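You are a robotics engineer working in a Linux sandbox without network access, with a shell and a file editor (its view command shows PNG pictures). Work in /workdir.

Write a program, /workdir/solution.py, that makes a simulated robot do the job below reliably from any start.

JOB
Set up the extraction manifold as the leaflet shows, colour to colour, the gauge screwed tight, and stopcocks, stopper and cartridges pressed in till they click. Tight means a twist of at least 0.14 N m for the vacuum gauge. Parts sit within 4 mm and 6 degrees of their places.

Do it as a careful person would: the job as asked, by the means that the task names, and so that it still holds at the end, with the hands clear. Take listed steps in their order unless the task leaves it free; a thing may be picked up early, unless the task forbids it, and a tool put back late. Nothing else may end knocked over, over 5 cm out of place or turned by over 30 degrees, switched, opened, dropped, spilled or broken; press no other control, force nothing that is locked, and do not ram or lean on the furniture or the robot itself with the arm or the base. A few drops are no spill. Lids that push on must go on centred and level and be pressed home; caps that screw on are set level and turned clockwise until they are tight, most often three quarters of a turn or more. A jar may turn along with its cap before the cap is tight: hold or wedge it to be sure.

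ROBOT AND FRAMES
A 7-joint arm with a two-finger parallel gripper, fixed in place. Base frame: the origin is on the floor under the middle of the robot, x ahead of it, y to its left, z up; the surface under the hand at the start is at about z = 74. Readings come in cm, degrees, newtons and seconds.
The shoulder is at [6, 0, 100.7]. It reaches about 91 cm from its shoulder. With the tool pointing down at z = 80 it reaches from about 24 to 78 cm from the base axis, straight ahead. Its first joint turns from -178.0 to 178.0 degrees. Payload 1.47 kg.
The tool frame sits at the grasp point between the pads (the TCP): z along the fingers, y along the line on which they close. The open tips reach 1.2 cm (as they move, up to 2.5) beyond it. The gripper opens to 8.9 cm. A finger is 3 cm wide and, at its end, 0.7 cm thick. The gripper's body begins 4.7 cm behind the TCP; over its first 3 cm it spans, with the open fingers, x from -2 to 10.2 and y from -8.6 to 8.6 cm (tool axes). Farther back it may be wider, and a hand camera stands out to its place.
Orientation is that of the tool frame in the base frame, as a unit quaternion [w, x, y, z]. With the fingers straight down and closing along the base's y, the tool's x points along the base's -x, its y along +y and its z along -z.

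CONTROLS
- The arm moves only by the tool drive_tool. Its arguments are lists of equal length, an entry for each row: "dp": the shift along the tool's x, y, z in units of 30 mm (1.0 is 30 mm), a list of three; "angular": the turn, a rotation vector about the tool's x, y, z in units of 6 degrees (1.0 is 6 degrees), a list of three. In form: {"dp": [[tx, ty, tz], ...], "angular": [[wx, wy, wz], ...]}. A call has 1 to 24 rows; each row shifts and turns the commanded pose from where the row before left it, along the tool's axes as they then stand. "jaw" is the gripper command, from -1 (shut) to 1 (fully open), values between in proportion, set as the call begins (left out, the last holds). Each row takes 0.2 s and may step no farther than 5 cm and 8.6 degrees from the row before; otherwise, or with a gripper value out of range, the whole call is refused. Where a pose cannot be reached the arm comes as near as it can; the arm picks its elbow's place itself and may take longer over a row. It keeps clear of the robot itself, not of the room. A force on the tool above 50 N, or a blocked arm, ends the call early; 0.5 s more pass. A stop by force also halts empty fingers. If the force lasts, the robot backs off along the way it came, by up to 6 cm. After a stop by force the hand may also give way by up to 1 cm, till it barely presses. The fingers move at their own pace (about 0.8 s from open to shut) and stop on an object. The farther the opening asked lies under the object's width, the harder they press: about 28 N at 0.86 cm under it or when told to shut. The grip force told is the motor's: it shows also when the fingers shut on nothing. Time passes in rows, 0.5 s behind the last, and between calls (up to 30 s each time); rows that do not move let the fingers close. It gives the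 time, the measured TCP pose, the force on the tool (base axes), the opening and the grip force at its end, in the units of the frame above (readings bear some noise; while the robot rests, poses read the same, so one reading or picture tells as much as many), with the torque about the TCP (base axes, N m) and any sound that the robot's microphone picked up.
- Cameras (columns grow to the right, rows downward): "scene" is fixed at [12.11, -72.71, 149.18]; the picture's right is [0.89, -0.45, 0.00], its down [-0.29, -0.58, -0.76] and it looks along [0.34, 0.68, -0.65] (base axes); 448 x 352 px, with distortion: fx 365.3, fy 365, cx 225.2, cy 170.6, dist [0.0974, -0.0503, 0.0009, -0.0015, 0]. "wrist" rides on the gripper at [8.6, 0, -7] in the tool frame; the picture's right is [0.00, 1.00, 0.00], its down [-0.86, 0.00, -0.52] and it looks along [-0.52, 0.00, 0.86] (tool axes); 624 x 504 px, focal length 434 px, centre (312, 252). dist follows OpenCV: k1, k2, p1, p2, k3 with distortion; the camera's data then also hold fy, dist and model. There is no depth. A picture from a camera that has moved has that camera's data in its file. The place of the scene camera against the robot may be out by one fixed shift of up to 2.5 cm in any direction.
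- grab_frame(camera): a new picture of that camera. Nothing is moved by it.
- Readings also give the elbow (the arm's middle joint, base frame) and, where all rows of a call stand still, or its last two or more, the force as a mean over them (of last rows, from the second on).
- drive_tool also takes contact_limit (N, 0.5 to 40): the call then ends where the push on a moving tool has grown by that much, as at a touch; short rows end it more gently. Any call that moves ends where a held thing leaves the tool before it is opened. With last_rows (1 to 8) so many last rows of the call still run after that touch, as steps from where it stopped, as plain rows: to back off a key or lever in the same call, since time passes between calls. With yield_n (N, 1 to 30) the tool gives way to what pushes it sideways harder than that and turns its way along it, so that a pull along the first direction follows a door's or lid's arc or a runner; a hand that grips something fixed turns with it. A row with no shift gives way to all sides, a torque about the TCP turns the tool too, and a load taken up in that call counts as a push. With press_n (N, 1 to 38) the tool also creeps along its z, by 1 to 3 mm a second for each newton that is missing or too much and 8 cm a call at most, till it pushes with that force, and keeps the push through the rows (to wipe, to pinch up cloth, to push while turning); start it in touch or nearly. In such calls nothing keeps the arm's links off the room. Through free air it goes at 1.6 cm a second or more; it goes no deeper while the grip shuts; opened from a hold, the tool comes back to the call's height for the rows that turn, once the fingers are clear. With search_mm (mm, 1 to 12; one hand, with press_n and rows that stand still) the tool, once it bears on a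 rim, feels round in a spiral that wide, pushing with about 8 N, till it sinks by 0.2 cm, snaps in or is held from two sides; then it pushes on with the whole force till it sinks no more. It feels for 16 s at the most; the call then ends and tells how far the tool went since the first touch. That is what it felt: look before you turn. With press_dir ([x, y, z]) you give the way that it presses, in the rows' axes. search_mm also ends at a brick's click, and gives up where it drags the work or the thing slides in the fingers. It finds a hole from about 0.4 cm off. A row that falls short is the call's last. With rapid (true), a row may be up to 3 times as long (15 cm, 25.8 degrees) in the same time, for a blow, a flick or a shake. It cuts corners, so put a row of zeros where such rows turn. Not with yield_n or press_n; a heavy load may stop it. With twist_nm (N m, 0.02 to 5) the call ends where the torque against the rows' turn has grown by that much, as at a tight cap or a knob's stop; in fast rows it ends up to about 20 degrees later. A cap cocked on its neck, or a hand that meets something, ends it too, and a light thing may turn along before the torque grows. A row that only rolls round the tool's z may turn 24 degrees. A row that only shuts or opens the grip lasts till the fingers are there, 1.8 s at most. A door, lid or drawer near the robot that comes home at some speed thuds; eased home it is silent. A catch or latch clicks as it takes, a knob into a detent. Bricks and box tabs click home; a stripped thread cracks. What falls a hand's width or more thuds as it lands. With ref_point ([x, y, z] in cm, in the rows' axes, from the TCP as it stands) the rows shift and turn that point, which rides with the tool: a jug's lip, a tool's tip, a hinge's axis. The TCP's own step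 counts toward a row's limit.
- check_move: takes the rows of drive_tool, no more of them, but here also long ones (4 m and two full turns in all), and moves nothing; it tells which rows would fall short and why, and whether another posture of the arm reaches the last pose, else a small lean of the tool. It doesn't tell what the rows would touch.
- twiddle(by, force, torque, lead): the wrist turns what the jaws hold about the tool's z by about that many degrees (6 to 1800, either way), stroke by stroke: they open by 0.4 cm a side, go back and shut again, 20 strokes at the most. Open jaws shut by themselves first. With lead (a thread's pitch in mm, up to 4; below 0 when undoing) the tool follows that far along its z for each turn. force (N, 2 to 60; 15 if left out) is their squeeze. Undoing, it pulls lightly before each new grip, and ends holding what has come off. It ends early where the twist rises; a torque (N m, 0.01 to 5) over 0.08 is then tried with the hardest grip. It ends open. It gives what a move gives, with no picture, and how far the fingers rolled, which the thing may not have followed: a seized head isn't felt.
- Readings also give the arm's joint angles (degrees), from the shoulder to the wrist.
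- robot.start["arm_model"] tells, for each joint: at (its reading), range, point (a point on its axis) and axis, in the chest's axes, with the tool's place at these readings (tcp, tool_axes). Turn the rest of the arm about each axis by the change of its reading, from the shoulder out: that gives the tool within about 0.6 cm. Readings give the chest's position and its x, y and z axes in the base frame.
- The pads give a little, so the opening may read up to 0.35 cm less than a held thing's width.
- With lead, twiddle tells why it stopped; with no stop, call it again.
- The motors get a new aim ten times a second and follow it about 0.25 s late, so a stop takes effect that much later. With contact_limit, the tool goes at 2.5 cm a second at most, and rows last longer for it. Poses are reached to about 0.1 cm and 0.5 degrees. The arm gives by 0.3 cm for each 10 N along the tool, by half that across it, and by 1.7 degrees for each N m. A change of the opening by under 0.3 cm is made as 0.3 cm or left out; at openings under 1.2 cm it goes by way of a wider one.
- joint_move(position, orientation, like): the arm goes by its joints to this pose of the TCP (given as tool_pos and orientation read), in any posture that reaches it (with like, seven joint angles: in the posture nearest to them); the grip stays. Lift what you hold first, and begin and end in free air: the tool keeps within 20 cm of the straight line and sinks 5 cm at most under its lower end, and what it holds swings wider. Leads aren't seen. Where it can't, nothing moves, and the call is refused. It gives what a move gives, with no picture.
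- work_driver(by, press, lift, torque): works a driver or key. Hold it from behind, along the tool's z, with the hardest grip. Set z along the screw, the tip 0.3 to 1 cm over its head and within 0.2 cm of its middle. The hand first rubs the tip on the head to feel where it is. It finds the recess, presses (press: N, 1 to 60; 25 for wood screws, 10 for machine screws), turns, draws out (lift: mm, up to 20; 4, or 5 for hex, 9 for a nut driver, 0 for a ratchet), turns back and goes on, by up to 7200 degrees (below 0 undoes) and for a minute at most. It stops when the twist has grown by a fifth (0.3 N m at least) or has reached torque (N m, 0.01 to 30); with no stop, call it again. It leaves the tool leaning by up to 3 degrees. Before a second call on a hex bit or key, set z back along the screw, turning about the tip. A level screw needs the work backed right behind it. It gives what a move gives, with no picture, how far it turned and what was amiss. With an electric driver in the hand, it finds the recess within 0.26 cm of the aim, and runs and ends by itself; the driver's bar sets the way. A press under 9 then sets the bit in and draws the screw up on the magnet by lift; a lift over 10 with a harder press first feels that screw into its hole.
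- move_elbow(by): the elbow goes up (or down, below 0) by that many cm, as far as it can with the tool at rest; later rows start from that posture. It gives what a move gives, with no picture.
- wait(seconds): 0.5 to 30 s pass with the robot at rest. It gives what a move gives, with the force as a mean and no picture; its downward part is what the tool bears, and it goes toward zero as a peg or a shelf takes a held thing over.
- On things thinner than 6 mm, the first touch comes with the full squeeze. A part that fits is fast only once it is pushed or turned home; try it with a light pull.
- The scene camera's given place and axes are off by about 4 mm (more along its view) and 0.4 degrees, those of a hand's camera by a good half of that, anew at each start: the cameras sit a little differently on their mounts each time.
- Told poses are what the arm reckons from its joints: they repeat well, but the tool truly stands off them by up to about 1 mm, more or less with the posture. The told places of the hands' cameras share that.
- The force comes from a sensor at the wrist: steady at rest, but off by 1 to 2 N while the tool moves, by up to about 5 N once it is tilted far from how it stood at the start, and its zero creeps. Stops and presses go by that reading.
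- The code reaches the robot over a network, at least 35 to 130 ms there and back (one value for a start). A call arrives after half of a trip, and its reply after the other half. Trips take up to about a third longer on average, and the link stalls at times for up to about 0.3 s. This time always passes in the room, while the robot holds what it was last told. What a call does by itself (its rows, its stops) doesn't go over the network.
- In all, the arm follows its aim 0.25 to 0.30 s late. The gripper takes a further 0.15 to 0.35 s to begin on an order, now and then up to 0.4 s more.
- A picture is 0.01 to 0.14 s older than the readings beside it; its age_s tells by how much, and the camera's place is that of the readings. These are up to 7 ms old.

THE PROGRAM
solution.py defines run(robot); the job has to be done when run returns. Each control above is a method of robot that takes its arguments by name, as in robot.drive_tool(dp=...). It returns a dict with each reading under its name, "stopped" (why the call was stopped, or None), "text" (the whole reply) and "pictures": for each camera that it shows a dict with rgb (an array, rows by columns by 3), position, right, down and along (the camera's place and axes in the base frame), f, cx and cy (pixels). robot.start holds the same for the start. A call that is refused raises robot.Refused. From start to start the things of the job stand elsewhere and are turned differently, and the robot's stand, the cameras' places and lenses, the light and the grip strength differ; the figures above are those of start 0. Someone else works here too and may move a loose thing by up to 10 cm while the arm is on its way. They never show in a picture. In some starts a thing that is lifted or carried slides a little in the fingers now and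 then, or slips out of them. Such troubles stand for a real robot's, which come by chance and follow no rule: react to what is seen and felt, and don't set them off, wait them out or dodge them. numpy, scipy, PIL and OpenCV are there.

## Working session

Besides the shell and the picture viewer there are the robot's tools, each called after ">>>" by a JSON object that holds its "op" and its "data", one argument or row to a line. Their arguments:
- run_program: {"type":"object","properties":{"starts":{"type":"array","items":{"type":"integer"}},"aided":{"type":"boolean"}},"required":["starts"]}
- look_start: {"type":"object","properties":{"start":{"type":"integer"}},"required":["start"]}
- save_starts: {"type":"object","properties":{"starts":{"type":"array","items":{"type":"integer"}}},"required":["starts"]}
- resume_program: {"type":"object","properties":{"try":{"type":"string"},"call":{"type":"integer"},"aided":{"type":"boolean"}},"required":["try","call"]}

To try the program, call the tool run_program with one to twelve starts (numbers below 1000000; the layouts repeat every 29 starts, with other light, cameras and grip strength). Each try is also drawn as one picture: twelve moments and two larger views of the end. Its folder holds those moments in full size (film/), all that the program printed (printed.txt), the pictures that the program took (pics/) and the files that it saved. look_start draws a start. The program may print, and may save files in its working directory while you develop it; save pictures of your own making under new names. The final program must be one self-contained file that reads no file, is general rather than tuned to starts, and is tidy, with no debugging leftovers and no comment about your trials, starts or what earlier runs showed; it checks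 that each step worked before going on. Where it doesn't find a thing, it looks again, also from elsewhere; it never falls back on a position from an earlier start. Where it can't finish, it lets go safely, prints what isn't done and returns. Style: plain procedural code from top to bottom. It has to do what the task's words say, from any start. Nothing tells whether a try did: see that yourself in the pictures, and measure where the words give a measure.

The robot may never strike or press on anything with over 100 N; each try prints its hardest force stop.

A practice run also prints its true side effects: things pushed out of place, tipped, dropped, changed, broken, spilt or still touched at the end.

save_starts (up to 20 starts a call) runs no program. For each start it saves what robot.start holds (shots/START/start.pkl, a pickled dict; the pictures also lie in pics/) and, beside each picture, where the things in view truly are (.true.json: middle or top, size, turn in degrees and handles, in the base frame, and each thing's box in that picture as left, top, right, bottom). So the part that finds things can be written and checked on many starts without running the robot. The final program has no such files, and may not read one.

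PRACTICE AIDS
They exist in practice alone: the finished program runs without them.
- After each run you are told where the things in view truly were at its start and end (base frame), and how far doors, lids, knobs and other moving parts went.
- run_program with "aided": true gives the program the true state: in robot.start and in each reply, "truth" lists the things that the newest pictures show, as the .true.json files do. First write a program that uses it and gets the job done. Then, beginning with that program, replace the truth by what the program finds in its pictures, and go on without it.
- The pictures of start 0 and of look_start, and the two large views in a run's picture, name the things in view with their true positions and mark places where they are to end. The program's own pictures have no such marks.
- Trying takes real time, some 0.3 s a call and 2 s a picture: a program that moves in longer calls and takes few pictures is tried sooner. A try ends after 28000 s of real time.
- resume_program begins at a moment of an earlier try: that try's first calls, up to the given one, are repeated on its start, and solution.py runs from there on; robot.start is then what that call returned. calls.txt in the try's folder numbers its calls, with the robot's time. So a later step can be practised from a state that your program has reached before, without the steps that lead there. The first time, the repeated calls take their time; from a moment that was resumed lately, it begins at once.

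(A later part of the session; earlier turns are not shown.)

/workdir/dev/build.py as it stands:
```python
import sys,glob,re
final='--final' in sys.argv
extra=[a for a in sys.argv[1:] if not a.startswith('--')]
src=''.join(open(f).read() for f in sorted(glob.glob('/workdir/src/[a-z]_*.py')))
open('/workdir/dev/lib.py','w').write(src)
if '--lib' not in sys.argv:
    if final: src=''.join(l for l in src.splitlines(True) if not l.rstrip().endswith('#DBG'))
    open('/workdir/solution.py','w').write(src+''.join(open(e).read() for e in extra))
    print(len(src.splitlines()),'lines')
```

```bash
cd /workdir; cat src/f_planning.py src/g_handling.py src/h_steps.py
```

```text
# ---------------------------------------------------------------- choosing how to hold and where to put

FROM_ABOVE = {"tube": 2.0, "gauge": 1.9, "stopcock": 0.7}    # how far the fingers come down a standing part
FROM_BEHIND = {"tube": 2.5, "gauge": 1.4, "stopcock": 0.4, "stopper": 0.45, "cartridge": 2.9}    # and a lying one
FINS = {"rack": (11.3, 4.0, 2.8, 2.8), "lid": (6.6, 4.4, 1.25, 2.2)}    # height, length, grip on faces and on ends
LOOSE = 0.9    # how far the jaws open to let go


def depth_in(name, base):
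    return SEATS[kind_of(name), kind_of(base)][1] if base else 0.0


def holding(point, orientation, width, cost, fitting):
    """A hold that has the fingers' lowest part at this point. A fitting one lets the part be put in its seat."""
    corner = 1.6 * np.sign(np.round(orientation[2, 0], 2))
    return dict(tool=shift(point) @ orientation @ shift((corner, 0, -fingertip(width))),
                width=width, cost=cost, fitting=fitting)


def holds(name):
    """The ways to take a thing as it now rests, in the frame of its site, the plainest first."""
    kind, pose = kind_of(name), THINGS[name]
    if kind in FINS:
        top, length, on_faces, on_ends = FINS[kind]
        return [holding(Z * (top - grip), hand(angle + side, pitch), width, cost + abs(pitch) / 15, True)
                for pitch in (0, 12, 24, 36, 48, -12, -24) for side in (0, 180)
                for angle, width, grip, cost in ((90, 1.2, on_faces, 0), (0, length, on_ends, 2))]
    radius, body, length = PARTS[kind]
    if not lying(pose):
        pitches, asides = {"tube": ((0, 10, 20, -10), (0, 0.5, -0.5)), "gauge": ((0, 20, 40, -20), (0,))}.get(
            kind, ((0,), (0,)))
        return [holding(-Z * FROM_ABOVE[kind] + way(angle) * aside, hand(angle, pitch), 2 * radius,
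                        abs(pitch) / 5 + abs(aside) / 2 + abs(wrap(angle - 180)) / 40 * (kind == "stopcock"), True)
                for pitch in pitches for aside in asides for angle in range(0, 360, 15)] * (kind in FROM_ABOVE)
    low = -Z * (LYING[kind][0] - max(0.1, radius - 1) - 0.1 * (pose[2, 3] > TABLE + 2.5))
    found = [holding(X * FROM_BEHIND[kind] + low, hand(0, pitch), 2 * radius, abs(pitch - 60) / 5, True)
             for pitch in ((60, 52, 66, 45) if body > 4 else (60, 66, 54))]
    across = 2.05 if kind == "stopcock" and abs(pose[2, 0]) < 0.6 else 2 * radius
    waist = {"stopcock": 2.0, "cartridge": 3.6}.get(kind, body / 2)
    for angle, pitch in itertools.product(range(0, 360, 15), (0, 10, 20, 40, 55, -10, -20, -27, -35)):
        sine, cosine = np.abs(way(angle)[1::-1])
        endwise = length * sine + across * cosine < (across + 3.2 * sine) / max(cosine, 0.01)
        width = length * sine + across * cosine if endwise else (across + 3.2 * sine) / cosine
        cost = abs(pitch) / 20 + 12 * sine * cosine + 3 * endwise
        insets = (0, 1.1, -1.1) if pitch == 0 else (0.2 * np.sign(pitch), 11 / pitch, 21 / pitch)
        alongs = (0,) if endwise or body < 3 else (0, 1, -1) if body < 4 else (0, 1.2, -1.2, 2.2, -2.2)
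        found += [holding(X * (length / 2 if endwise else waist + along) + low - inset * way(angle), hand(angle, pitch),
                          width, cost + abs(along) + abs(inset), False)
                  for inset in insets for along in alongs if width < 8]
    return found


def effort(boxes, pose, gap, away):
    """How awkward it is for the hand to be at this pose and to draw away from it; infinite if it cannot."""
    room = np.inf
    for share in (0, 1, 0.5, 0.2):
        room = min(room, clearance(boxes, shift(away * share) @ pose, gap, low=True))
        if room < -0.05:
            return np.inf
    joints = np.abs(np.degrees(posture(pose)))
    return 3 * max(0, 0.6 - room) + 0.5 * max(0, 2 - room) + (joints[4] + joints[6]) / 120


def rate(boxes, pose, hold):
    """The hold on a thing at this pose, with the opening and the way in that suit it best, and its whole cost."""
    tool, best = site(pose) @ hold["tool"], dict(hold, cost=np.inf)
    if clearance(boxes, tool, hold["width"] + 0.6, low=True) < -0.05:
        return best
    failures = sum(apart(tool, old) < 0.8 and np.linalg.norm(turn_between(tool, old)) < 5 for old in STATE["failed"])
    for slant, (play, extra) in itertools.product((0, 1, 9), ((1.4, 0), (0.9, 1), (0.6, 2))):
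        cost = hold["cost"] + 5 * failures + extra + min(slant, 2)
        if best["cost"] > cost + 1:
            away, opening = 5 * unit(Z - slant * tool[:3, 2]), min(hold["width"] + play, WIDE)
            cost += effort(boxes, tool, opening, away)
            if cost < best["cost"]:
                best = dict(hold, cost=cost, opening=opening, away=away)
    return best


def rank(boxes, pose, options, margin):
    """The holds that come within this margin of the best, rated and in order."""
    rated, least = [], np.inf
    for hold in sorted(options, key=lambda hold: hold["cost"]):
        if hold["cost"] < least + margin:
            rated.append(rate(boxes, pose, hold))
            least = min(least, rated[-1]["cost"])
    return sorted(rated, key=lambda hold: hold["cost"])


def best_seat(name, grip, width, base):
    """The seat in this base that is easiest to reach with this grip: its cost and its pose there."""
    upright_only = base == home_of(name) and kind_of(name) in ("gauge", "stopcock")
    if base not in THINGS or (kind_of(name), kind_of(base)) not in SEATS or upright_only and grip[2, 2] > -0.99:
        return np.inf, None
    boxes, away = surroundings(name), Z * (depth_in(name, base) + 4)
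    return min(((effort(boxes, THINGS[base] @ seat @ inverse(grip), width + LOOSE, away), seat)
                for seat in seats(name, base)), key=lambda one: one[0], default=(np.inf, None))


def best_spot(name, grip, width, rest, next_hold):
    """A free place on the table for a thing that rested like this, where the next hold on it comes easy."""
    boxes, load, best = surroundings(name), load_points(name), (np.inf, None)
    centre = corners(BOXES[kind_of(name)][0]).mean(0)
    here = apply(rest, centre) * (1, 1, 0)
    places = STATE["spots"] * (1, 1, 0)
    costs = (np.linalg.norm(places - here, axis=1) / 40
             + np.maximum(0, 5 - distances(boxes, STATE["spots"] + Z)) / 2)
    for first, spot in sorted(zip(costs, places), key=lambda one: one[0])[:60]:
        for spin in range(0, 360, 30):
            pose = level(spot, bearing(spot)[0] + spin - heading(site(rest)[:3, 0])) @ shift(-here) @ rest
            if first + 1 < best[0] and distances(boxes, apply(pose, load)).min() > 1.5:
                cost = first + effort(boxes, site(pose) @ next_hold["tool"], next_hold["width"] + 1.4, 5 * Z)
                if cost < best[0]:
                    cost += effort(boxes, pose @ inverse(grip), width + LOOSE, 5 * Z)
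                    best = min(best, (cost, pose), key=lambda one: one[0])
    return best


def best_move(name):
    """The cost of the best hold on a thing, that hold, the base to take it to and its pose there."""
    pose, options = THINGS[name], holds(name)
    boxes = surroundings(name) if kind_of(name) in PARTS else surroundings()
    fitting = rank(boxes, pose, [hold for hold in options if hold["fitting"]], 6)
    best, home = (np.inf, None, None, None), home_of(name)
    for detour, base in ((0, home), (4, f"{kind_of(name)} stand"), (10, None)):
        stays = base == ON.get(name, "") and (base != home or kind_of(name) == "stopcock")
        if best[0] < detour or stays or base is None and name in ON:
            continue
        ranked = fitting if base or kind_of(name) in FINS else rank(
            boxes, pose, [hold for hold in options if not hold["fitting"]], 0)
        for tried, hold in enumerate(ranked):
            if detour + hold["cost"] >= best[0] or best[0] < np.inf and tried > (12 if base else 1):
                break
            grip = inverse(site(pose) @ hold["tool"]) @ pose
            cost, seat = (best_seat(name, grip, hold["width"], base) if base
                          else best_spot(name, grip, hold["width"], pose, options[0]))
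            best = min(best, (detour + hold["cost"] + cost, hold, base, seat), key=lambda one: one[0])
    return best


def plan(name):
    """The next move of a thing: the hold, the base (None for the table) and the pose there."""
    for ease in (1, 0):
        ARM["ease"] = ease
        cost, hold, base, seat = best_move(name)
        if cost < np.inf:
            note(f"plan {name} -> {base} cost {cost:.1f} ease {ease} hold {hold['cost']:.1f} w{hold['width']:.1f} pitch {np.degrees(np.arcsin(hold['tool'][2, 0])):.0f} head {heading(hold['tool'][:3, 0]):.0f} seat {seat[:3, 3].round(1)} {heading(site(seat)[:3, 0]):.0f}")  #DBG
            return hold, base, seat
    raise RuntimeError(f"there is no way to take the {name}")


# ---------------------------------------------------------------- taking and putting

HOPS = [(0, 0), (1, 0), (-1, 0), (0, 1), (0, -1), (2, 0), (-2, 0), (1, 1), (-1, -1), (1, -1), (-1, 1), (3, 0), (-3, 0)]
CLICKING = ("stopper", "stopcock", "cartridge")
THREAD = 0.45    # how far the gauge sinks as it is screwed in


def rise(height):
    if not glide(shift(Z * height) @ tool_pose(), 0.6, contact_limit=12):
        raise RuntimeError("the hand met something as it rose")


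def lower(goal, mouth=0.0):
    """Go straight down to a little under a pose till something is felt, slowly at the mouth and at the end."""
    height, poses = (tool_pose() - goal)[2, 3], []
    while height > -0.35:
        height -= 0.06 if height < 0.7 or abs(height - mouth) < 0.55 else 0.3
        poses.append(shift(Z * height) @ goal)
    return not follow(poses, contact_limit=3)


def press(force, rows=6):
    """Push straight down with this force, giving way to the sides."""
    order("drive_tool", dp=STILL * rows, angular=STILL * rows, press_n=force, yield_n=2,
          press_dir=(-tool_pose()[2, :3]).tolist())
    note(f"press {force} F{STATE['reading']['ft_force']} at {THINGS[STATE['held']][:3, 3].round(2) if STATE['held'] else 0}")  #DBG


def grasp(name, hold):
    """Come in over a thing, look once more, close the jaws on it and lift it free."""
    set_jaws(hold["opening"])
    before = site(THINGS[name])
    travel(shift(hold["away"]) @ before @ hold["tool"])
    if not measure([look()], name):
        locate(name)
        set_jaws(hold["opening"])
    if apart(before, THINGS[name]) > 1 or np.linalg.norm(turn_between(before, site(THINGS[name]))) > 20:
        raise RuntimeError(f"the {name} was not where it had been")
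    goal = site(THINGS[name]) @ hold["tool"]
    STATE["failed"].append(goal)
    travel(shift(hold["away"]) @ goal)
    glide(shift(0.1 * hold["away"]) @ goal, 0.5, contact_limit=4)
    if hold["fitting"] and lying(THINGS[name]) and name != "gauge" and lower(goal):
        error = Z * np.clip((tool_pose() - goal)[2, 3] + 0.18, -0.2, 0.2)
        note(f"touch {(tool_pose() - goal)[2, 3] + 0.18:.2f}")  #DBG
        THINGS[name], goal = shift(error) @ THINGS[name], shift(error) @ goal
    settle(goal)
    if apart(tool_pose(), goal) > 0.35:
        raise RuntimeError(f"the fingers met something beside the {name}")
    gap = order("drive_tool", dp=STILL, angular=STILL, jaw=-1)["finger_gap"]
    note(f"gap {gap} for {hold['width']}")  #DBG
    if gap < 0.5 or hold["fitting"] and not -0.5 < gap - hold["width"] < 0.3:
        set_jaws(hold["opening"])
        raise RuntimeError(f"the fingers did not get a true hold on the {name}")
    error = inverse(tool_pose()) @ goal    # the jaws centre and square the thing; the rest of the error stays
    grip = shift(error[:3, 3] * (1, 0, 1)) @ turn(Y, turn_between(np.eye(4), error)[1]) @ inverse(goal) @ THINGS[name]
    STATE.update(held=name, grip=grip, width=max(gap, hold["width"] - 0.2), rest=THINGS[name], source=ON.pop(name, None))
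    rise(depth_in(name, STATE["source"]) + 0.8)
    STATE["failed"].pop()


def let_go(base):
    name, STATE["held"] = STATE["held"], None
    if base:
        ON[name] = base
    set_jaws(STATE["width"] + LOOSE)
    rise(5)


def line_up(name, base, seat):
    """Bring the held part over its seat, and measure both with the hand turned as it will be."""
    def hover():
        return shift(Z * (depth_in(name, base) + 1.5)) @ THINGS[base] @ seat @ inverse(STATE["grip"])

    if base == "tank":
        dial = THINGS["gauge"]
        if not measure([look_at("gauge", dial[:3, 3], 24)], "gauge") or apart(dial, THINGS["gauge"]) > 0.4:
            raise RuntimeError("the tank was not where it had been")
        travel(hover())
        measure([look()], name)
        return travel(hover())
    for _ in range(2):
        mouth = apply(THINGS[base] @ seat, Z * (depth_in(name, base) - PARTS[kind_of(name)][2]))
        views, boxes = [], surroundings()
        lookouts = [viewpoint(mouth, distance, frame(hover()[:3, :3]), 20) for distance in (16, 19, 22, 26, 30)]
        for pose in [pose for pose in lookouts if room_at(boxes, pose) > 1.5][:1] + [hover()]:
            travel(pose)
            views.append(look())
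        measure(views[-1:], name)
        if (kind_of(name), base) == ("stopcock", "lid"):
            scores = [handle_score(views[-1], name, THINGS[name] @ turn(Z, spin)) for spin in (0, 180)]
            note(f"handle {np.round(scores)}")  #DBG
            if scores[0] < max(scores[1], 0):
                raise RuntimeError(f"the handle of the {name} is not on the side where it was seen")
        if all(measure(views, one) for one in ["lid"] * (kind_of(base) == "stopcock") + [base]):
            return None
        locate("lid" if kind_of(base) == "stopcock" else base)
    raise RuntimeError(f"the {base} could not be measured")


def sink(name, target):
    """Press the held part lightly for as long as it sinks; gives its height over the target."""
    before, height = np.inf, (THINGS[name] - target)[2, 3]
    while 0.15 < height < before - 0.1:
        press(7, min(24, 5 + int(3 * height)))
        before, height = height, (THINGS[name] - target)[2, 3]
    return height


def insert(name, base, seat):
    """Lower the held part into its seat; where it meets the rim, look again and try a little to each side."""
    thread = THREAD * (base == "brass")
    depth, target = depth_in(name, base) - thread, shift(Z * thread) @ THINGS[base] @ seat
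    end, hops = -Z * (PARTS[kind_of(name)][2] if kind_of(name) in PARTS else 0), list(HOPS)
    for _ in HOPS:
        goal, tip = target @ inverse(STATE["grip"]), apply(STATE["grip"], end)
        offset = apply(turn(Z, heading(goal[:3, 0])), (*hops[0], 0)) * (0.16 if kind_of(name) in CLICKING else 0.25)
        settle(shift(offset + Z * (depth + 0.35)) @ goal, tip)
        lower(shift(offset) @ goal, depth)
        note(f"hop {hops[0]} h{(THINGS[name] - target)[2, 3]:.2f} off {(apply(tool_pose(), tip) - apply(goal, tip))[:2].round(2)}")  #DBG
        height = sink(name, target)
        if height < min(0.4, depth / 2):
            return
        rise(max(depth + 0.6 - height, 0.5))
        measure([look()], name)
        if np.linalg.norm(apply(STATE["grip"], end) - tip) < 0.15:
            hops.pop(0)
    raise RuntimeError(f"the {name} would not go into the {base}")


def press_till_click(name, forces):
    for force in forces:
        if not STATE["clicked"]:
            press(force)
    press(2, 4)
    if STATE["clicked"]:
        DONE.add(name)


def push_home(name):
    """Press on the top of a part that stands loose in its socket with the shut fingertips, till it clicks."""
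    boxes = surroundings(name)
    goal = min((shift(THINGS[name][:3, 3]) @ hand(angle) @ shift(-Z * fingertip(0)) for angle in range(0, 360, 15)),
               key=lambda pose: effort(boxes, pose, 0, 4 * Z))
    travel(shift(3 * Z) @ goal)
    set_jaws(0)
    settle(shift(0.6 * Z) @ goal)
    STATE["clicked"] = False
    lower(goal)
    press_till_click(name, (15, 22, 29, 36))
    rise(4)
    if name not in DONE:
        raise RuntimeError(f"the {name} did not click")


def screw_tight():
    """Turn the gauge till the twist is well over what is asked. If it binds at once, it is askew: undo it."""
    STATE["held"], ON["gauge"], rolled, tight = None, "brass", 0, False
    for _ in range(4):
        if not tight:
            reply = order("twiddle", by=1080, force=15, torque=0.2, lead=1)
            rolled, tight = rolled + reply["fingers rolled"], "rose to the torque" in str(reply["stopped"])
            note(f"twiddle {rolled} {reply['stopped']}")  #DBG
    if tight and rolled < 200 and not STATE["turned"]:
        order("twiddle", by=-rolled - 120, force=25, lead=-1)
        set_jaws(STATE["width"] + LOOSE)
    elif tight:
        DONE.add("gauge")
    STATE["turned"] = True
    rise(5)


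def put(name, base, seat):
    """Set the held thing into a seat of this base, or down on the table; let go, and see how it stands."""
    clicks = base == home_of(name) and kind_of(name) in CLICKING
    if base is None:
        goal = seat @ inverse(STATE["grip"])
        travel(shift(2.5 * Z) @ goal)
        lower(goal)
    else:
        line_up(name, base, seat)
        STATE["clicked"] = False
        insert(name, base, seat)
    if clicks:
        press_till_click(name, (12, 18, 24))
    if base == "brass":
        screw_tight()
    else:
        let_go(base)
    THINGS[name] = THINGS[base] @ seat if base else seat
    if not measure([look()], name) and name not in DONE:
        locate(name)
    if base: note(f"seated {name} {(inverse(THINGS[base] @ seat) @ THINGS[name])[:3, 3].round(2)} {turn_between(THINGS[base] @ seat, THINGS[name]).round(1)}")  #DBG
    if clicks and name not in DONE and is_home(name):
        push_home(name)


def put_back(name):
    """Set the held thing down where it is safe: in the stand that it came from, or on the table."""
    base = STATE["source"]
    if base:
        cost, seat = best_seat(name, STATE["grip"], STATE["width"], base)
    else:
        same = dict(tool=inverse(site(STATE["rest"])) @ STATE["rest"] @ inverse(STATE["grip"]), width=STATE["width"])
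        cost, seat = best_spot(name, STATE["grip"], STATE["width"], STATE["rest"], same)
    put(name, base, seat) if cost < np.inf else put(name, None, STATE["rest"])


# ---------------------------------------------------------------- the job

STEPS = ["gauge", "rack", *[f"{colour} tube" for colour in HUES], "lid", "stopper",
         *[f"{colour} {kind}" for kind in ("stopcock", "cartridge") for colour in HUES]]


def install(name):
    """Move a part, by way of a stand or a better place if need be, till it is home."""
    kind, troubles, seen = kind_of(name), 0, False
    for _ in range(16):
        try:
            if STATE["held"]:
                put_back(name)
            if not seen and home_of(name) in ("tank", "brass"):
                locate("tank")
            if kind == "tube" and name not in THINGS:
                read_tubes()
            if not seen:
                locate(name)
            seen = False
            if not is_home(name) or kind in ("gauge", "stopcock"):
                hold, base, seat = plan(name)
                grasp(name, hold)
                put(name, base, seat)
                seen = base != home_of(name)
            elif kind in CLICKING:
                push_home(name)
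        except (RuntimeError, ValueError) as trouble:
            print(f"At the {name}: {trouble}.")
            note(f"TROUBLE {name}: {trouble}")  #DBG
            troubles += 1
        else:
            if kind in ("rack", "tube", "lid") and is_home(name):
                DONE.add(name)
        if name in DONE:
            return
        if troubles > 6:
            break
    raise RuntimeError(f"the {name} could not be put in its place")


def stand_clear():
    """Set down what is still held and take the hand away from the work."""
    try:
        if STATE["held"]:
            put_back(STATE["held"])
        overview(bearing(THINGS["tank"][:3, 3])[0] if "tank" in THINGS else 0, False)
    except (RuntimeError, ValueError) as trouble:
        print(f"While standing clear: {trouble}.")


def run(robot):
    STATE.update(robot=robot, reading=robot.start, held=None, clicked=False, turned=False, failed=[],
                 correction=np.eye(4))
    STATE["mount"] = inverse(tool_pose()) @ told_camera(robot.start["pictures"]["wrist"])
    load_arm(robot.start)
    try:
        take_stock()
        note("survey done")  #DBG
        calibrate()
        for name in STEPS:
            note(f"=== {name}")  #DBG
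            install(name)
    except (RuntimeError, ValueError) as trouble:
        print(f"Stopped: {trouble}.")
    stand_clear()
    undone = [name for name in STEPS if name not in DONE]
    print("Not done: " + ", ".join(undone) if undone else "The manifold is set up.")
```

```bash
cd /workdir; cat dev/common.py; ls runs | tail -30; nproc
```

```text
import sys,pickle,glob,time,os,subprocess
subprocess.run([sys.executable,'/workdir/dev/build.py','--lib'])
sys.path.insert(0,'/workdir/dev')
from lib import *
import lib
NOM=frame(np.array([[0, 1, 0], [-0.8554, 0, -0.518], [-0.518, 0, 0.8554]]).T, (8.6, 0, -7.02))
def reset(i=0):
    s=pickle.load(open(f'/workdir/shots/{i if i<15 else 0}/start.pkl','rb')); load_arm(s)
    THINGS.clear(); DONE.clear(); ON.clear(); STATE.update(reading=s,mount=NOM,correction=np.eye(4),held=None,grip=np.eye(4),failed=[])
import json,re
_idx={}
def load(f,state=True):
    d=pickle.load(open(f,'rb'))
    if 'pictures' in d: STATE['reading']=d['state']; v=make_view(d['pictures']['wrist'])
    else:
        STATE['reading']=d['reading']
        if 'state' in d:
            D=os.path.dirname(f)
            if D not in _idx: _idx[D]={(tuple(j['position']),j['age_s']):g for g in glob.glob(D+'/pics/*wrist.json') for j in [json.load(open(g))]}
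            d['picture']['rgb']=cv2.imread(_idx[D][(tuple(np.round(d['picture']['position'],2).tolist()),d['picture']['age_s'])][:-4]+'png')[:,:,::-1]
            if state:
                STATE.update(d['state'])
                for a,b in ((THINGS,'things'),(ON,'on'),(DONE,'done')): a.clear(); a.update(d[b])
            else: STATE['mount']=d['state']['mount']
        v=make_view(d['picture'])
    v['name']=f[-24:-4]; return v
def marks(run):
    return {' '.join(l.split()[2:]):int(l.split()[0]) for l in open(f'/workdir/runs/{run}/log.txt')}
def views(run,a=0,b=9999,state=False):
    return [load(f,state) for f in sorted(glob.glob(f'/workdir/runs/{run}/v*.pkl')) if a<int(f[-8:-4])<=b]
def survey_views(run): return views(run,0,marks(run)['survey done'])
def canvas(v,s=1): return cv2.resize(np.clip(v['rgb'],0,255).astype(np.uint8)[:,:,::-1].copy(),None,fx=s,fy=s,interpolation=cv2.INTER_CUBIC)
def draw_boxes(im,v,names,s=1):
    for n in names:
        for b in BOXES[kind_of(n)]:
            p=project(v,apply(THINGS[n],corners(b)))
            if np.abs(p).max()>3000: continue
            p=((p+.5)*s).astype(int)
            for i in range(8):
                for k in (1,2,4):
                    if not i&k: cv2.line(im,tuple(map(int,p[i])),tuple(map(int,p[i|k])),(0,255,255),1)
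def draw_fit(v,name,pose=None,s=3,size=None,gamma=0.7):
    pts,n,off,sh=trace(v,name,edges(name),THINGS[name] if pose is None else pose,3); px=project(v,pts)
    im=(255*(canvas(v,s)/255.)**gamma).astype(np.uint8)
    for p,nn,o,w in zip(px,n,off,sh):
        q=(p+.5)*s; cv2.circle(im,(int(q[0]),int(q[1])),max(1,int(s*np.ptp(px,axis=0).max()/(size or 400)*1.2)),(0,255,0) if w>.5 and abs(o)<1 else (0,0,255),-1)
    if len(px)==0: return im[:50,:50]
    lo=np.maximum((px.min(0)-14)*s,0).astype(int); hi=((px.max(0)+14)*s).astype(int)
    im=im[lo[1]:hi[1],lo[0]:hi[0]]
    if size: k=size/max(im.shape[:2]); im=cv2.resize(im,None,fx=k,fy=k,interpolation=cv2.INTER_AREA if k<1 else cv2.INTER_CUBIC)
    return im
def tile(ims,cols,out='/workdir/v/a.png'):
    h=max(i.shape[0] for i in ims); w=max(i.shape[1] for i in ims)
    ims=[cv2.copyMakeBorder(i,0,h-i.shape[0]+2,0,w-i.shape[1]+2,0) for i in ims]
    while len(ims)%cols: ims.append(ims[0]*0)
    cv2.imwrite(out,np.vstack([np.hstack(ims[i:i+cols]) for i in range(0,len(ims),cols)]))
012_start6
012_start7
012_start8
012_start9
013_start0
013_start1
013_start10
013_start12
013_start3
013_start4
013_start7
013_start9
014_start0
014_start3
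014_start9
015_start0
015_start9
016_start1
017_start0
017_start1
017_start10
017_start12
017_start2
017_start3
017_start4
017_start5
017_start6
017_start7
017_start8
017_start9
2
```

```bash
cd /workdir; cat dev/lg.py; python dev/lg.py 017 4 "red cartridge" | cut -c1-200 | head -120
```

```text
"""compact log: lg.py run start [from-call to-call | step name]"""
import sys,re
run,st=sys.argv[1:3]
L=open(f'/workdir/runs/{int(run):03d}_start{st}/log.txt').read().splitlines()
a=sys.argv[3:]
if len(a)==2 and a[0].isdigit(): L=[l for l in L if int(a[0])<=int(l.split()[0])<=int(a[1])]
elif a:
    out=[];on=False
    for l in L:
        if '===' in l: on=any(x in l for x in a)
        if on: out.append(l)
    L=out
for l in L:
    if 'the force on the tool changed' in l: continue
    l=re.sub(r' t\d+ ',' ',l,count=1); l=l.replace('measure','m').replace('stopcock','sc').replace('cartridge','ct')
    l=re.sub(r'\[ *','[',l); l=re.sub(r' *\]',']',l); l=re.sub(r' +',' ',l); l=re.sub(r'(?<![\d])0\.(?=\d)','.',l); l=re.sub(r'-?0\.(?=[ \]])','0',l)
    print(l[:150])
794 === red ct
798 m red ct .97 d[-.08 .38 .03] r[-6.3 0 -1.3] at [68.89 -9.67 75.08]
798 m red ct .97 d[-.06 .27 .03] r[-6. 0 -1.2] at [68.89 -9.67 75.08]
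798 m purple ct .95 d[-.13 -.34 .02] r[12.1 0 3.4] at [65.36 -11.25 75.07]
798 plan red ct -> red sc cost 6.1 ease 1 hold 5.5 w1.6 pitch 45 head 0 seat [0 0 6.6] -15
803 m red ct .97 d[.01 -.05 .06] r[.6 -.1 .1] at [68.84 -9.69 75.11]
805 touch .02
809 gap 1.55 for 1.56
817 m red ct .64 d[-.02 0 .03] r[.5 .3 .1] at [51.91 20.9 101.06]
817 m lid .65 d[-.03 -.1 .15] r[-.1 -.1 -.2] at [51.91 12.34 84.]
817 m red sc .63 d[.12 .07 .06] r[0 -.1 -3.5] at [51.95 20.92 92.05]
819 hop (0, 0) h.85 off [-.01 -.04]
820 press 7 F[-.2, .6, 6.2] at [51.95 20.91 99.26]
821 press 7 F[.0, .7, 6.3] at [51.94 20.92 99.24]
824 m red ct .61 d[-.03 .01 -.01] r[-.1 1.2 0] at [51.97 20.91 99.69]
828 hop (0, 0) h.65 off [.04 .06]
829 press 7 F[-.5, .6, 8.1] at [51.99 20.96 99.21]
832 m red ct .60 d[0 .01 0] r[-.1 .8 0] at [52.01 20.95 99.68]
836 hop (1, 0) h.85 off [.05 .14]
837 press 7 F[-.3, .9, 7.9] at [52.02 21.06 99.21]
838 press 7 F[.0, .8, 6.3] at [52.03 21.06 99.2]
841 m red ct .62 d[0 0 -.01] r[0 .1 0] at [52.01 21.04 99.67]
845 hop (-1, 0) h.77 off [-.05 -.15]
846 press 7 F[-.4, .5, 6.9] at [51.87 20.76 99.43]
849 m red ct .61 d[.01 0 .02] r[0 -1.1 0] at [51.86 20.77 99.75]
853 hop (-1, 0) h.84 off [-.01 -.04]
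854 press 7 F[-.2, .6, 6.8] at [51.9 20.86 99.26]
855 press 7 F[.1, .6, 6.4] at [51.9 20.86 99.25]
858 m red ct .60 d[0 .01 -.01] r[-.2 1.4 -.2] at [51.91 20.85 99.68]
862 hop (-1, 0) h.80 off [-.15 -.18]
863 press 7 F[-.2, .5, 6.5] at [51.81 20.77 99.45]
866 m red ct .64 d[.02 0 .02] r[0 -.8 0] at [51.8 20.73 99.69]
868 hop (0, 1) h.87 off [-.01 .03]
869 press 7 F[1.3, -1.0, 6.7] at [51.9 20.98 99.26]
870 press 7 F[1.3, -1.0, 6.3] at [51.9 20.98 99.26]
873 m red ct .59 d[-.01 0 -.03] r[0 2.2 0] at [51.8 20.97 99.68]
877 hop (0, 1) h.77 off [-.25 .01]
878 press 7 F[-.1, .5, 6.5] at [51.74 20.99 99.42]
881 m red ct .66 d[.02 0 .04] r[-.1 -2. .2] at [51.7 20.95 99.69]
885 hop (0, 1) h.79 off [-.07 0]
886 press 7 F[1.5, -1.0, 6.3] at [51.86 21.02 99.27]
887 press 7 F[1.3, -.8, 6.6] at [51.87 21.02 99.24]
890 m red ct .65 d[0 -.02 -.01] r[.5 1.5 .5] at [51.8 21.02 99.67]
892 hop (0, 1) h.75 off [-.12 .12]
893 press 7 F[.8, .9, 7.3] at [51.91 20.98 99.22]
894 press 7 F[.9, .8, 7.3] at [51.91 20.97 99.22]
897 m red ct .60 d[.02 -.01 .03] r[.3 -.3 -.1] at [51.89 20.98 99.82]
900 hop (0, -1) h.75 off [.09 -.03]
901 press 7 F[.2, .8, 6.6] at [52.01 20.94 99.23]
902 press 7 F[.4, .8, 6.5] at [52.01 20.94 99.21]
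905 m red ct .61 d[.02 -.01 .01] r[-.2 .1 0] at [52.02 20.89 99.83]
908 hop (2, 0) h.82 off [.16 .31]
909 press 7 F[.4, .5, 7.1] at [52.06 21.24 99.48]
912 m red ct .60 d[.01 .01 0] r[-.2 .2 -.1] at [52.06 21.21 99.71]
914 hop (-2, 0) h.82 off [-.14 -.34]
915 press 7 F[.1, .5, 8.4] at [51.79 20.64 99.46]
918 m red ct .62 d[-.01 .02 -.05] r[0 3. -.1] at [51.86 20.64 99.59]
918 TROUBLE red ct: the red ct would not go into the red sc
926 m red ct 1.00 d[-.17 -.09 .04] r[1.9 0 .5] at [68.75 -9.52 75.09]
930 m red ct 1.00 d[-.08 .32 .03] r[-3.5 0 -.8] at [68.78 -9.51 75.08]
930 m red ct 1.00 d[-.01 .04 .03] r[-.4 0 -.1] at [68.78 -9.51 75.08]
930 m purple ct .95 d[.02 .01 .03] r[.4 -.1 0] at [65.33 -11.25 75.08]
930 plan red ct -> red sc cost 6.3 ease 1 hold 5.7 w1.6 pitch 45 head 0 seat [0 0 6.6] -15
935 m red ct 1.00 d[0 -.04 .05] r[.6 -.1 .1] at [68.75 -9.51 75.1]
941 gap 1.43 for 1.56
949 m red ct .63 d[-.02 0 -.03] r[.7 .4 .2] at [51.93 20.95 100.91]
949 m lid .63 d[.01 -.09 .12] r[-.2 0 -.1] at [51.91 12.25 83.96]
949 m red sc .68 d[0 .04 .08] r[0 -.1 -1.1] at [51.97 20.88 92.03]
953 hop (0, 0) h.67 off [.02 .06]
954 press 7 F[.5, .9, 5.5] at [51.99 20.97 99.24]
957 m red ct .61 d[-.02 .01 -.02] r[0 1.3 0] at [51.91 20.93 99.69]
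961 hop (0, 0) h.81 off [-.04 -.06]
962 press 7 F[.1, .4, 5.9] at [52.01 20.85 99.44]
965 m red ct .64 d[-.02 .01 -.01] r[-.2 .4 -.1] at [52.04 20.86 99.61]
968 hop (1, 0) h.75 off [.07 .17]
969 press 7 F[1.9, 2.0, 5.5] at [52.01 21.1 99.19]
970 press 7 F[.5, 1.0, 8.2] at [52.03 21.12 99.18]
973 m red ct .62 d[0 .01 0] r[-.2 .6 -.1] at [52. 21.02 99.68]
977 hop (-1, 0) h.80 off [.03 -.08]
978 press 7 F[1.2, 1.4, 7.5] at [51.95 20.86 99.43]
981 m red ct .62 d[0 .02 -.02] r[-.1 1.1 -.1] at [51.9 20.79 99.61]
985 hop (0, 1) h.79 off [-.16 .01]
986 press 7 F[.4, .8, 6.6] at [51.82 20.97 99.42]
989 m red ct .66 d[.02 0 .04] r[-.2 -2.8 .4] at [51.8 20.95 99.7]
993 hop (0, 1) h.82 off [-.25 .12]
994 press 7 F[-.4, .5, 8.0] at [51.7 21.03 99.46]
997 m red ct .62 d[-.01 .02 -.01] r[-.2 .9 -.1] at [51.81 20.94 99.66]
1001 hop (0, -1) h.74 off [.09 .08]
1002 press 7 F[-.4, 1.5, 6.4] at [52.08 20.99 99.25]
1003 press 7 F[-.5, 1.7, 6.4] at [52.08 20.99 99.22]
1006 m red ct .65 d[-.01 .01 0] r[-.1 .6 -.1] at [52.11 20.98 99.68]
1010 hop (2, 0) h.88 off [.08 .19]
1011 press 7 F[.4, .1, 6.5] at [52.12 21.1 99.24]
1012 press 7 F[.1, .4, 6.4] at [52.13 21.1 99.22]
1015 m red ct .64 d[0 .01 0] r[-.1 -.1 0] at [52.1 21.1 99.66]
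1017 hop (-2, 0) h.80 off [-.18 -.32]
1018 press 7 F[.4, .2, 6.5] at [51.8 20.56 99.43]
1021 m red ct .65 d[.01 .01 .03] r[-.1 -2.4 .1] at [51.79 20.57 99.69]
1025 hop (-2, 0) h.91 off [-.06 -.27]
1026 press 7 F[-.5, 2.0, 7.3] at [51.9 20.68 99.26]
1027 press 7 F[.4, 2.6, 7.6] at [51.87 20.66 99.24]
1030 m red ct .65 d[0 .01 -.02] r[-.2 2.2 -.3] at [51.89 20.56 99.7]
1034 hop (-2, 0) h.81 off [-.16 -.26]
1035 press 7 F[.2, .3, 6.4] at [51.81 20.65 99.45]
1038 m red ct .65 d[0 .01 -.03] r[-.1 2.2 -.1] at [51.82 20.66 99.61]
1041 hop (-2, 0) h.78 off [-.08 -.27]
1042 press 7 F[.7, 1.3, 7.7] at [51.86 20.66 99.4]
1045 m red ct .75 d[.03 -.02 .04] r[.1 -2.6 -.2] at [51.83 20.62 99.76]
1047 hop (-2, 0) h.83 off [-.07 -.29]
1048 press 7 F[.5, 1.0, 6.3] at [51.92 20.62 99.46]
1051 m red ct .67 d[0 0 -.01] r[0 1. 0] at [51.92 20.62 99.63]
1051 TROUBLE red ct: the red ct would not go into the red sc
1060 m red ct .97 d[0 .11 .05] r[-4.6 -.1 -.6] at [41.49 -8.15 75.1]
1065 m red ct 1.00 d[.33 -.11 .03] r[1.6 0 .3] at [41.48 -8.15 75.08]
1065 m red ct 1.00 d[-.01 .01 .03] r[-.4 0 -.1] at [41.48 -8.15 75.08]
1065 m green ct .99 d[.25 -.17 -.02] r[.5 0 1.] at [33.22 -11.44 75.03]
1065 plan red ct -> None cost 15.6 ease 1 hold 2.7 w1.6 pitch -20 head 180 seat [38.3 22.8 75.1] 3
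1070 m red ct .87 d[-.04 .06 .04] r[-1.6 -.1 -.1] at [41.42 -8.1 75.09]
1073 gap 1.52 for 1.5600000000000005
1075 TROUBLE red ct: there is no clear way for the arm
```

```bash
cd /workdir; grep -n "=== red cartridge" -A70 runs/015_start*/log.txt | cut -c1-220 | cut -d/ -f3- | head -100
```

```text
log.txt:485:1162 t1980 === red cartridge
log.txt-486-1166 t1985 measure red cartridge 0.94 d[0.06 0.4  0.01] r[-2.1  0.9  1.2] at [ 42.39 -40.3   75.06]
log.txt-487-1166 t1985 measure red cartridge 0.96 d[0.07 0.28 0.02] r[ 2.7  1.2 -1.2] at [ 42.39 -40.29  75.07]
log.txt-488-1166 t1985 plan red cartridge -> None cost 11.9 hold 0.0 w1.6 pitch 0 head 180 seat [ 38.4 -33.1  75.1] -13
log.txt-489-1170 t1995 measure red cartridge 0.92 d[-0.   -0.02  0.01] r[-0.2 -1.3 -0.1] at [ 42.37 -40.3   75.08]
log.txt-490-1175 t2002 gap 1.55 for 1.56
log.txt-491-1180 t2014 drive_tool: stopped in row 22: the force on the tool changed by as much  heard None F[-0.3, 0.1, 0.6] at [41.92, -33.98, 76.6]
log.txt-492-1186 t2025 measure red cartridge 0.90 d[-0.27 -0.38  0.  ] r[ 1.3  0.6 -1.3] at [ 38.59 -32.78  75.05]
log.txt-493-1186 t2025 measure red cartridge 0.91 d[-0.08 -0.38  0.01] r[ 1.8  1.  -1. ] at [ 38.61 -32.79  75.06]
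log.txt-494-1186 t2025 plan red cartridge -> red stopcock cost 1.1 hold 0.5 w1.6 pitch 60 head 0 seat [0.  0.  6.6] 0
log.txt-495-1190 t2031 measure red cartridge 0.93 d[ 0.05  0.01 -0.02] r[ 0.2 -0.9  0.1] at [ 38.56 -32.79  75.04]
log.txt-496-1192 t2038 drive_tool: stopped in row 17: the force on the tool changed by as much  heard None F[0.9, 2.2, 1.8] at [40.02, -33.16, 76.56]
log.txt-497-1192 t2038 touch 0.02
log.txt-498-1194 t2040 gap 1.45 for 1.56
log.txt-499-1197 t2045 refused it found no way there; nothing moved
log.txt-500-1205 t2062 measure red cartridge 0.45 d[ 0.02  0.01 -0.02] r[ 0.2 -0.9  0.2] at [ 57.06  25.86 100.95]
log.txt-501-1205 t2062 measure lid 0.68 d[-0.03  0.07  0.03] r[ 0.1 -0.  -0.2] at [56.84 17.46 84.07]
log.txt-502-1205 t2062 measure red stopcock 0.44 d[ 0.05  0.07 -0.03] r[ 0.  -0.1 -9.5] at [56.97 25.97 92.11]
log.txt-503-1208 t2065 measure lid 0.77 d[ 0.   -0.01 -0.01] r[ 0. -0.  0.] at [56.84 17.46 84.06]
log.txt-504-1214 t2072 measure red cartridge 0.46 d[ 0.02  0.01 -0.02] r[ 0.2 -0.7  0.2] at [ 57.11  25.85 101.03]
log.txt-505-1214 t2072 measure lid 0.69 d[0.   0.02 0.02] r[ 0.1 -0.   0. ] at [56.84 17.47 84.08]
log.txt-506-1214 t2072 measure red stopcock 0.46 d[ 0.04  0.05 -0.06] r[ 0.  -0.1 -9.5] at [56.96 25.95 92.1 ]
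log.txt-507-1217 t2077 drive_tool: stopped in row 11: the force on the tool changed by as much  heard None F[0.0, 0.1, 0.4] at [57.47, 27.6, 97.98]
log.txt-508-1217 t2077 hop (0, 0) h0.66 off [ 0.01 -0.01]
log.txt-509-1218 t2078 press 5 F[0.0, 0.4, 4.6] at [57.04 25.91 99.32]
log.txt-510-1223 t2084 drive_tool: stopped in row 9: the force on the tool changed by as much a heard None F[-0.6, -0.5, -0.2] at [57.5, 27.71, 98.07]
log.txt-511-1223 t2084 hop (1, 0) h0.75 off [0.03 0.09]
log.txt-512-1224 t2085 press 5 F[-1.5, -1.3, 4.9] at [57.12 26.07 99.33]
log.txt-513-1229 t2092 drive_tool: stopped in row 10: the force on the tool changed by as much  heard None F[-0.1, 0.2, 0.3] at [57.41, 27.48, 98.07]
log.txt-514-1229 t2092 hop (-1, 0) h0.75 off [-0.04 -0.14]
log.txt-515-1230 t2093 press 5 F[-0.5, 0.5, 5.9] at [56.97 25.78 99.5 ]
log.txt-516-1235 t2100 drive_tool: stopped in row 11: the force on the tool changed by as much  heard None F[-0.1, 0.3, 0.2] at [57.27, 27.69, 98.04]
log.txt-517-1235 t2100 hop (0, 1) h0.74 off [-0.2   0.02]
log.txt-518-1236 t2101 press 5 F[-0.1, 0.6, 4.8] at [56.84 26.   99.49]
log.txt-519-1241 t2107 drive_tool: stopped in row 6: the force on the tool changed by as much a heard None F[-1.0, 0.1, -0.7] at [57.63, 27.68, 98.14]
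log.txt-520-1241 t2107 hop (0, -1) h0.82 off [0.16 0.06]
log.txt-521-1242 t2108 press 5 F[-0.3, 1.4, 3.6] at [57.15 26.01 99.36]
log.txt-522-1247 t2114 drive_tool: stopped in row 11: the force on the tool changed by as much  heard None F[0.2, -1.1, -0.2] at [57.54, 27.79, 98.02]
log.txt-523-1247 t2114 hop (2, 0) h0.70 off [0.1  0.16]
log.txt-524-1248 t2116 press 5 F[1.2, -1.1, 4.4] at [57.07 26.16 99.35]
log.txt-525-1252 t2121 drive_tool: stopped in row 11: the force on the tool changed by as much  heard None F[0.2, 0.0, 0.1] at [57.43, 27.35, 98.09]
log.txt-526-1252 t2121 hop (-2, 0) h0.77 off [-0.05 -0.28]
log.txt-527-1253 t2123 press 5 F[0.0, 0.1, 5.6] at [57.   25.65 99.52]
log.txt-528-1258 t2129 drive_tool: stopped in row 10: the force on the tool changed by as much  heard None F[0.8, -0.3, -0.7] at [57.48, 27.79, 98.08]
log.txt-529-1258 t2129 hop (1, 1) h0.76 off [0.01 0.17]
log.txt-530-1259 t2130 press 5 F[1.5, -0.8, 3.8] at [57.05 26.12 99.36]
log.txt-531-1264 t2137 drive_tool: stopped in row 10: the force on the tool changed by as much  heard None F[0.0, 0.4, -0.1] at [57.62, 27.46, 98.09]
log.txt-532-1264 t2137 hop (-1, -1) h0.77 off [ 0.18 -0.16]
log.txt-533-1265 t2138 press 5 F[0.3, 0.6, 4.6] at [57.17 25.76 99.51]
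log.txt-534-1270 t2144 drive_tool: stopped in row 11: the force on the tool changed by as much  heard None F[-0.2, 0.0, -0.1] at [57.7, 27.7, 98.07]
log.txt-535-1270 t2144 hop (1, -1) h0.76 off [0.24 0.03]
log.txt-536-1271 t2146 press 5 F[0.0, 0.4, 4.8] at [57.26 26.   99.51]
log.txt-537-1276 t2152 drive_tool: stopped in row 10: the force on the tool changed by as much  heard None F[-0.2, 0.2, 0.1] at [57.34, 27.52, 98.07]
log.txt-538-1276 t2152 hop (-1, 1) h0.76 off [-0.17 -0.12]
log.txt-539-1277 t2154 press 5 F[-0.2, 0.2, 4.5] at [56.92 25.82 99.51]
log.txt-540-1280 t2158 drive_tool: stopped in row 11: the force on the tool changed by as much  heard None F[-0.1, 0.1, -0.2] at [57.62, 28.1, 98.08]
log.txt-541-1280 t2158 hop (3, 0) h0.77 off [0.12 0.47]
log.txt-542-1281 t2160 press 5 F[0.6, 0.6, 4.8] at [57.18 26.39 99.51]
log.txt-543-1286 t2166 drive_tool: stopped in row 7: the force on the tool changed by as much a heard None F[-0.2, 0.2, -0.7] at [57.37, 27.1, 98.08]
log.txt-544-1286 t2166 hop (-3, 0) h0.76 off [-0.12 -0.51]
log.txt-545-1287 t2167 press 5 F[-0.8, 0.0, 5.7] at [56.96 25.39 99.5 ]
log.txt-546-1288 t2168 TROUBLE red cartridge: the red cartridge would not go into the red stopcock
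log.txt-547-1294 t2184 drive_tool: stopped in row 20: the force on the tool changed by as much  heard None F[0.8, 2.0, 1.4] at [40.39, -32.48, 76.72]
log.txt-548-1300 t2193 measure red cartridge 0.91 d[-0.2  -0.38  0.01] r[ 2.1  0.9 -1.2] at [ 39.34 -31.48  75.06]
log.txt-549-1300 t2193 measure red cartridge 0.93 d[-0.02 -0.01  0.01] r[-0.   0.9  0. ] at [ 39.35 -31.49  75.  ]
log.txt-550-1300 t2193 plan red cartridge -> red stopcock cost 0.6 hold 0.0 w1.6 pitch 60 head 0 seat [0.  0.  6.6] -105
log.txt-551-1304 t2199 measure red cartridge 0.93 d[ 0.04 -0.01 -0.01] r[ 0.2 -0.9  0.1] at [ 39.33 -31.46  74.99]
log.txt-552-1306 t2205 drive_tool: stopped in row 15: the force on the tool changed by as much  heard None F[0.8, 1.9, 1.2] at [40.49, -32.52, 76.55]
log.txt-553-1306 t2205 touch 0.01
log.txt-554-1310 t2209 gap 1.45 for 1.56
log.txt-555-1319 t2222 measure red cartridge 0.35 d[ 0.02  0.01 -0.01] r[ 0.1 -1.5  0.2] at [ 57.05  25.92 101.06]
```

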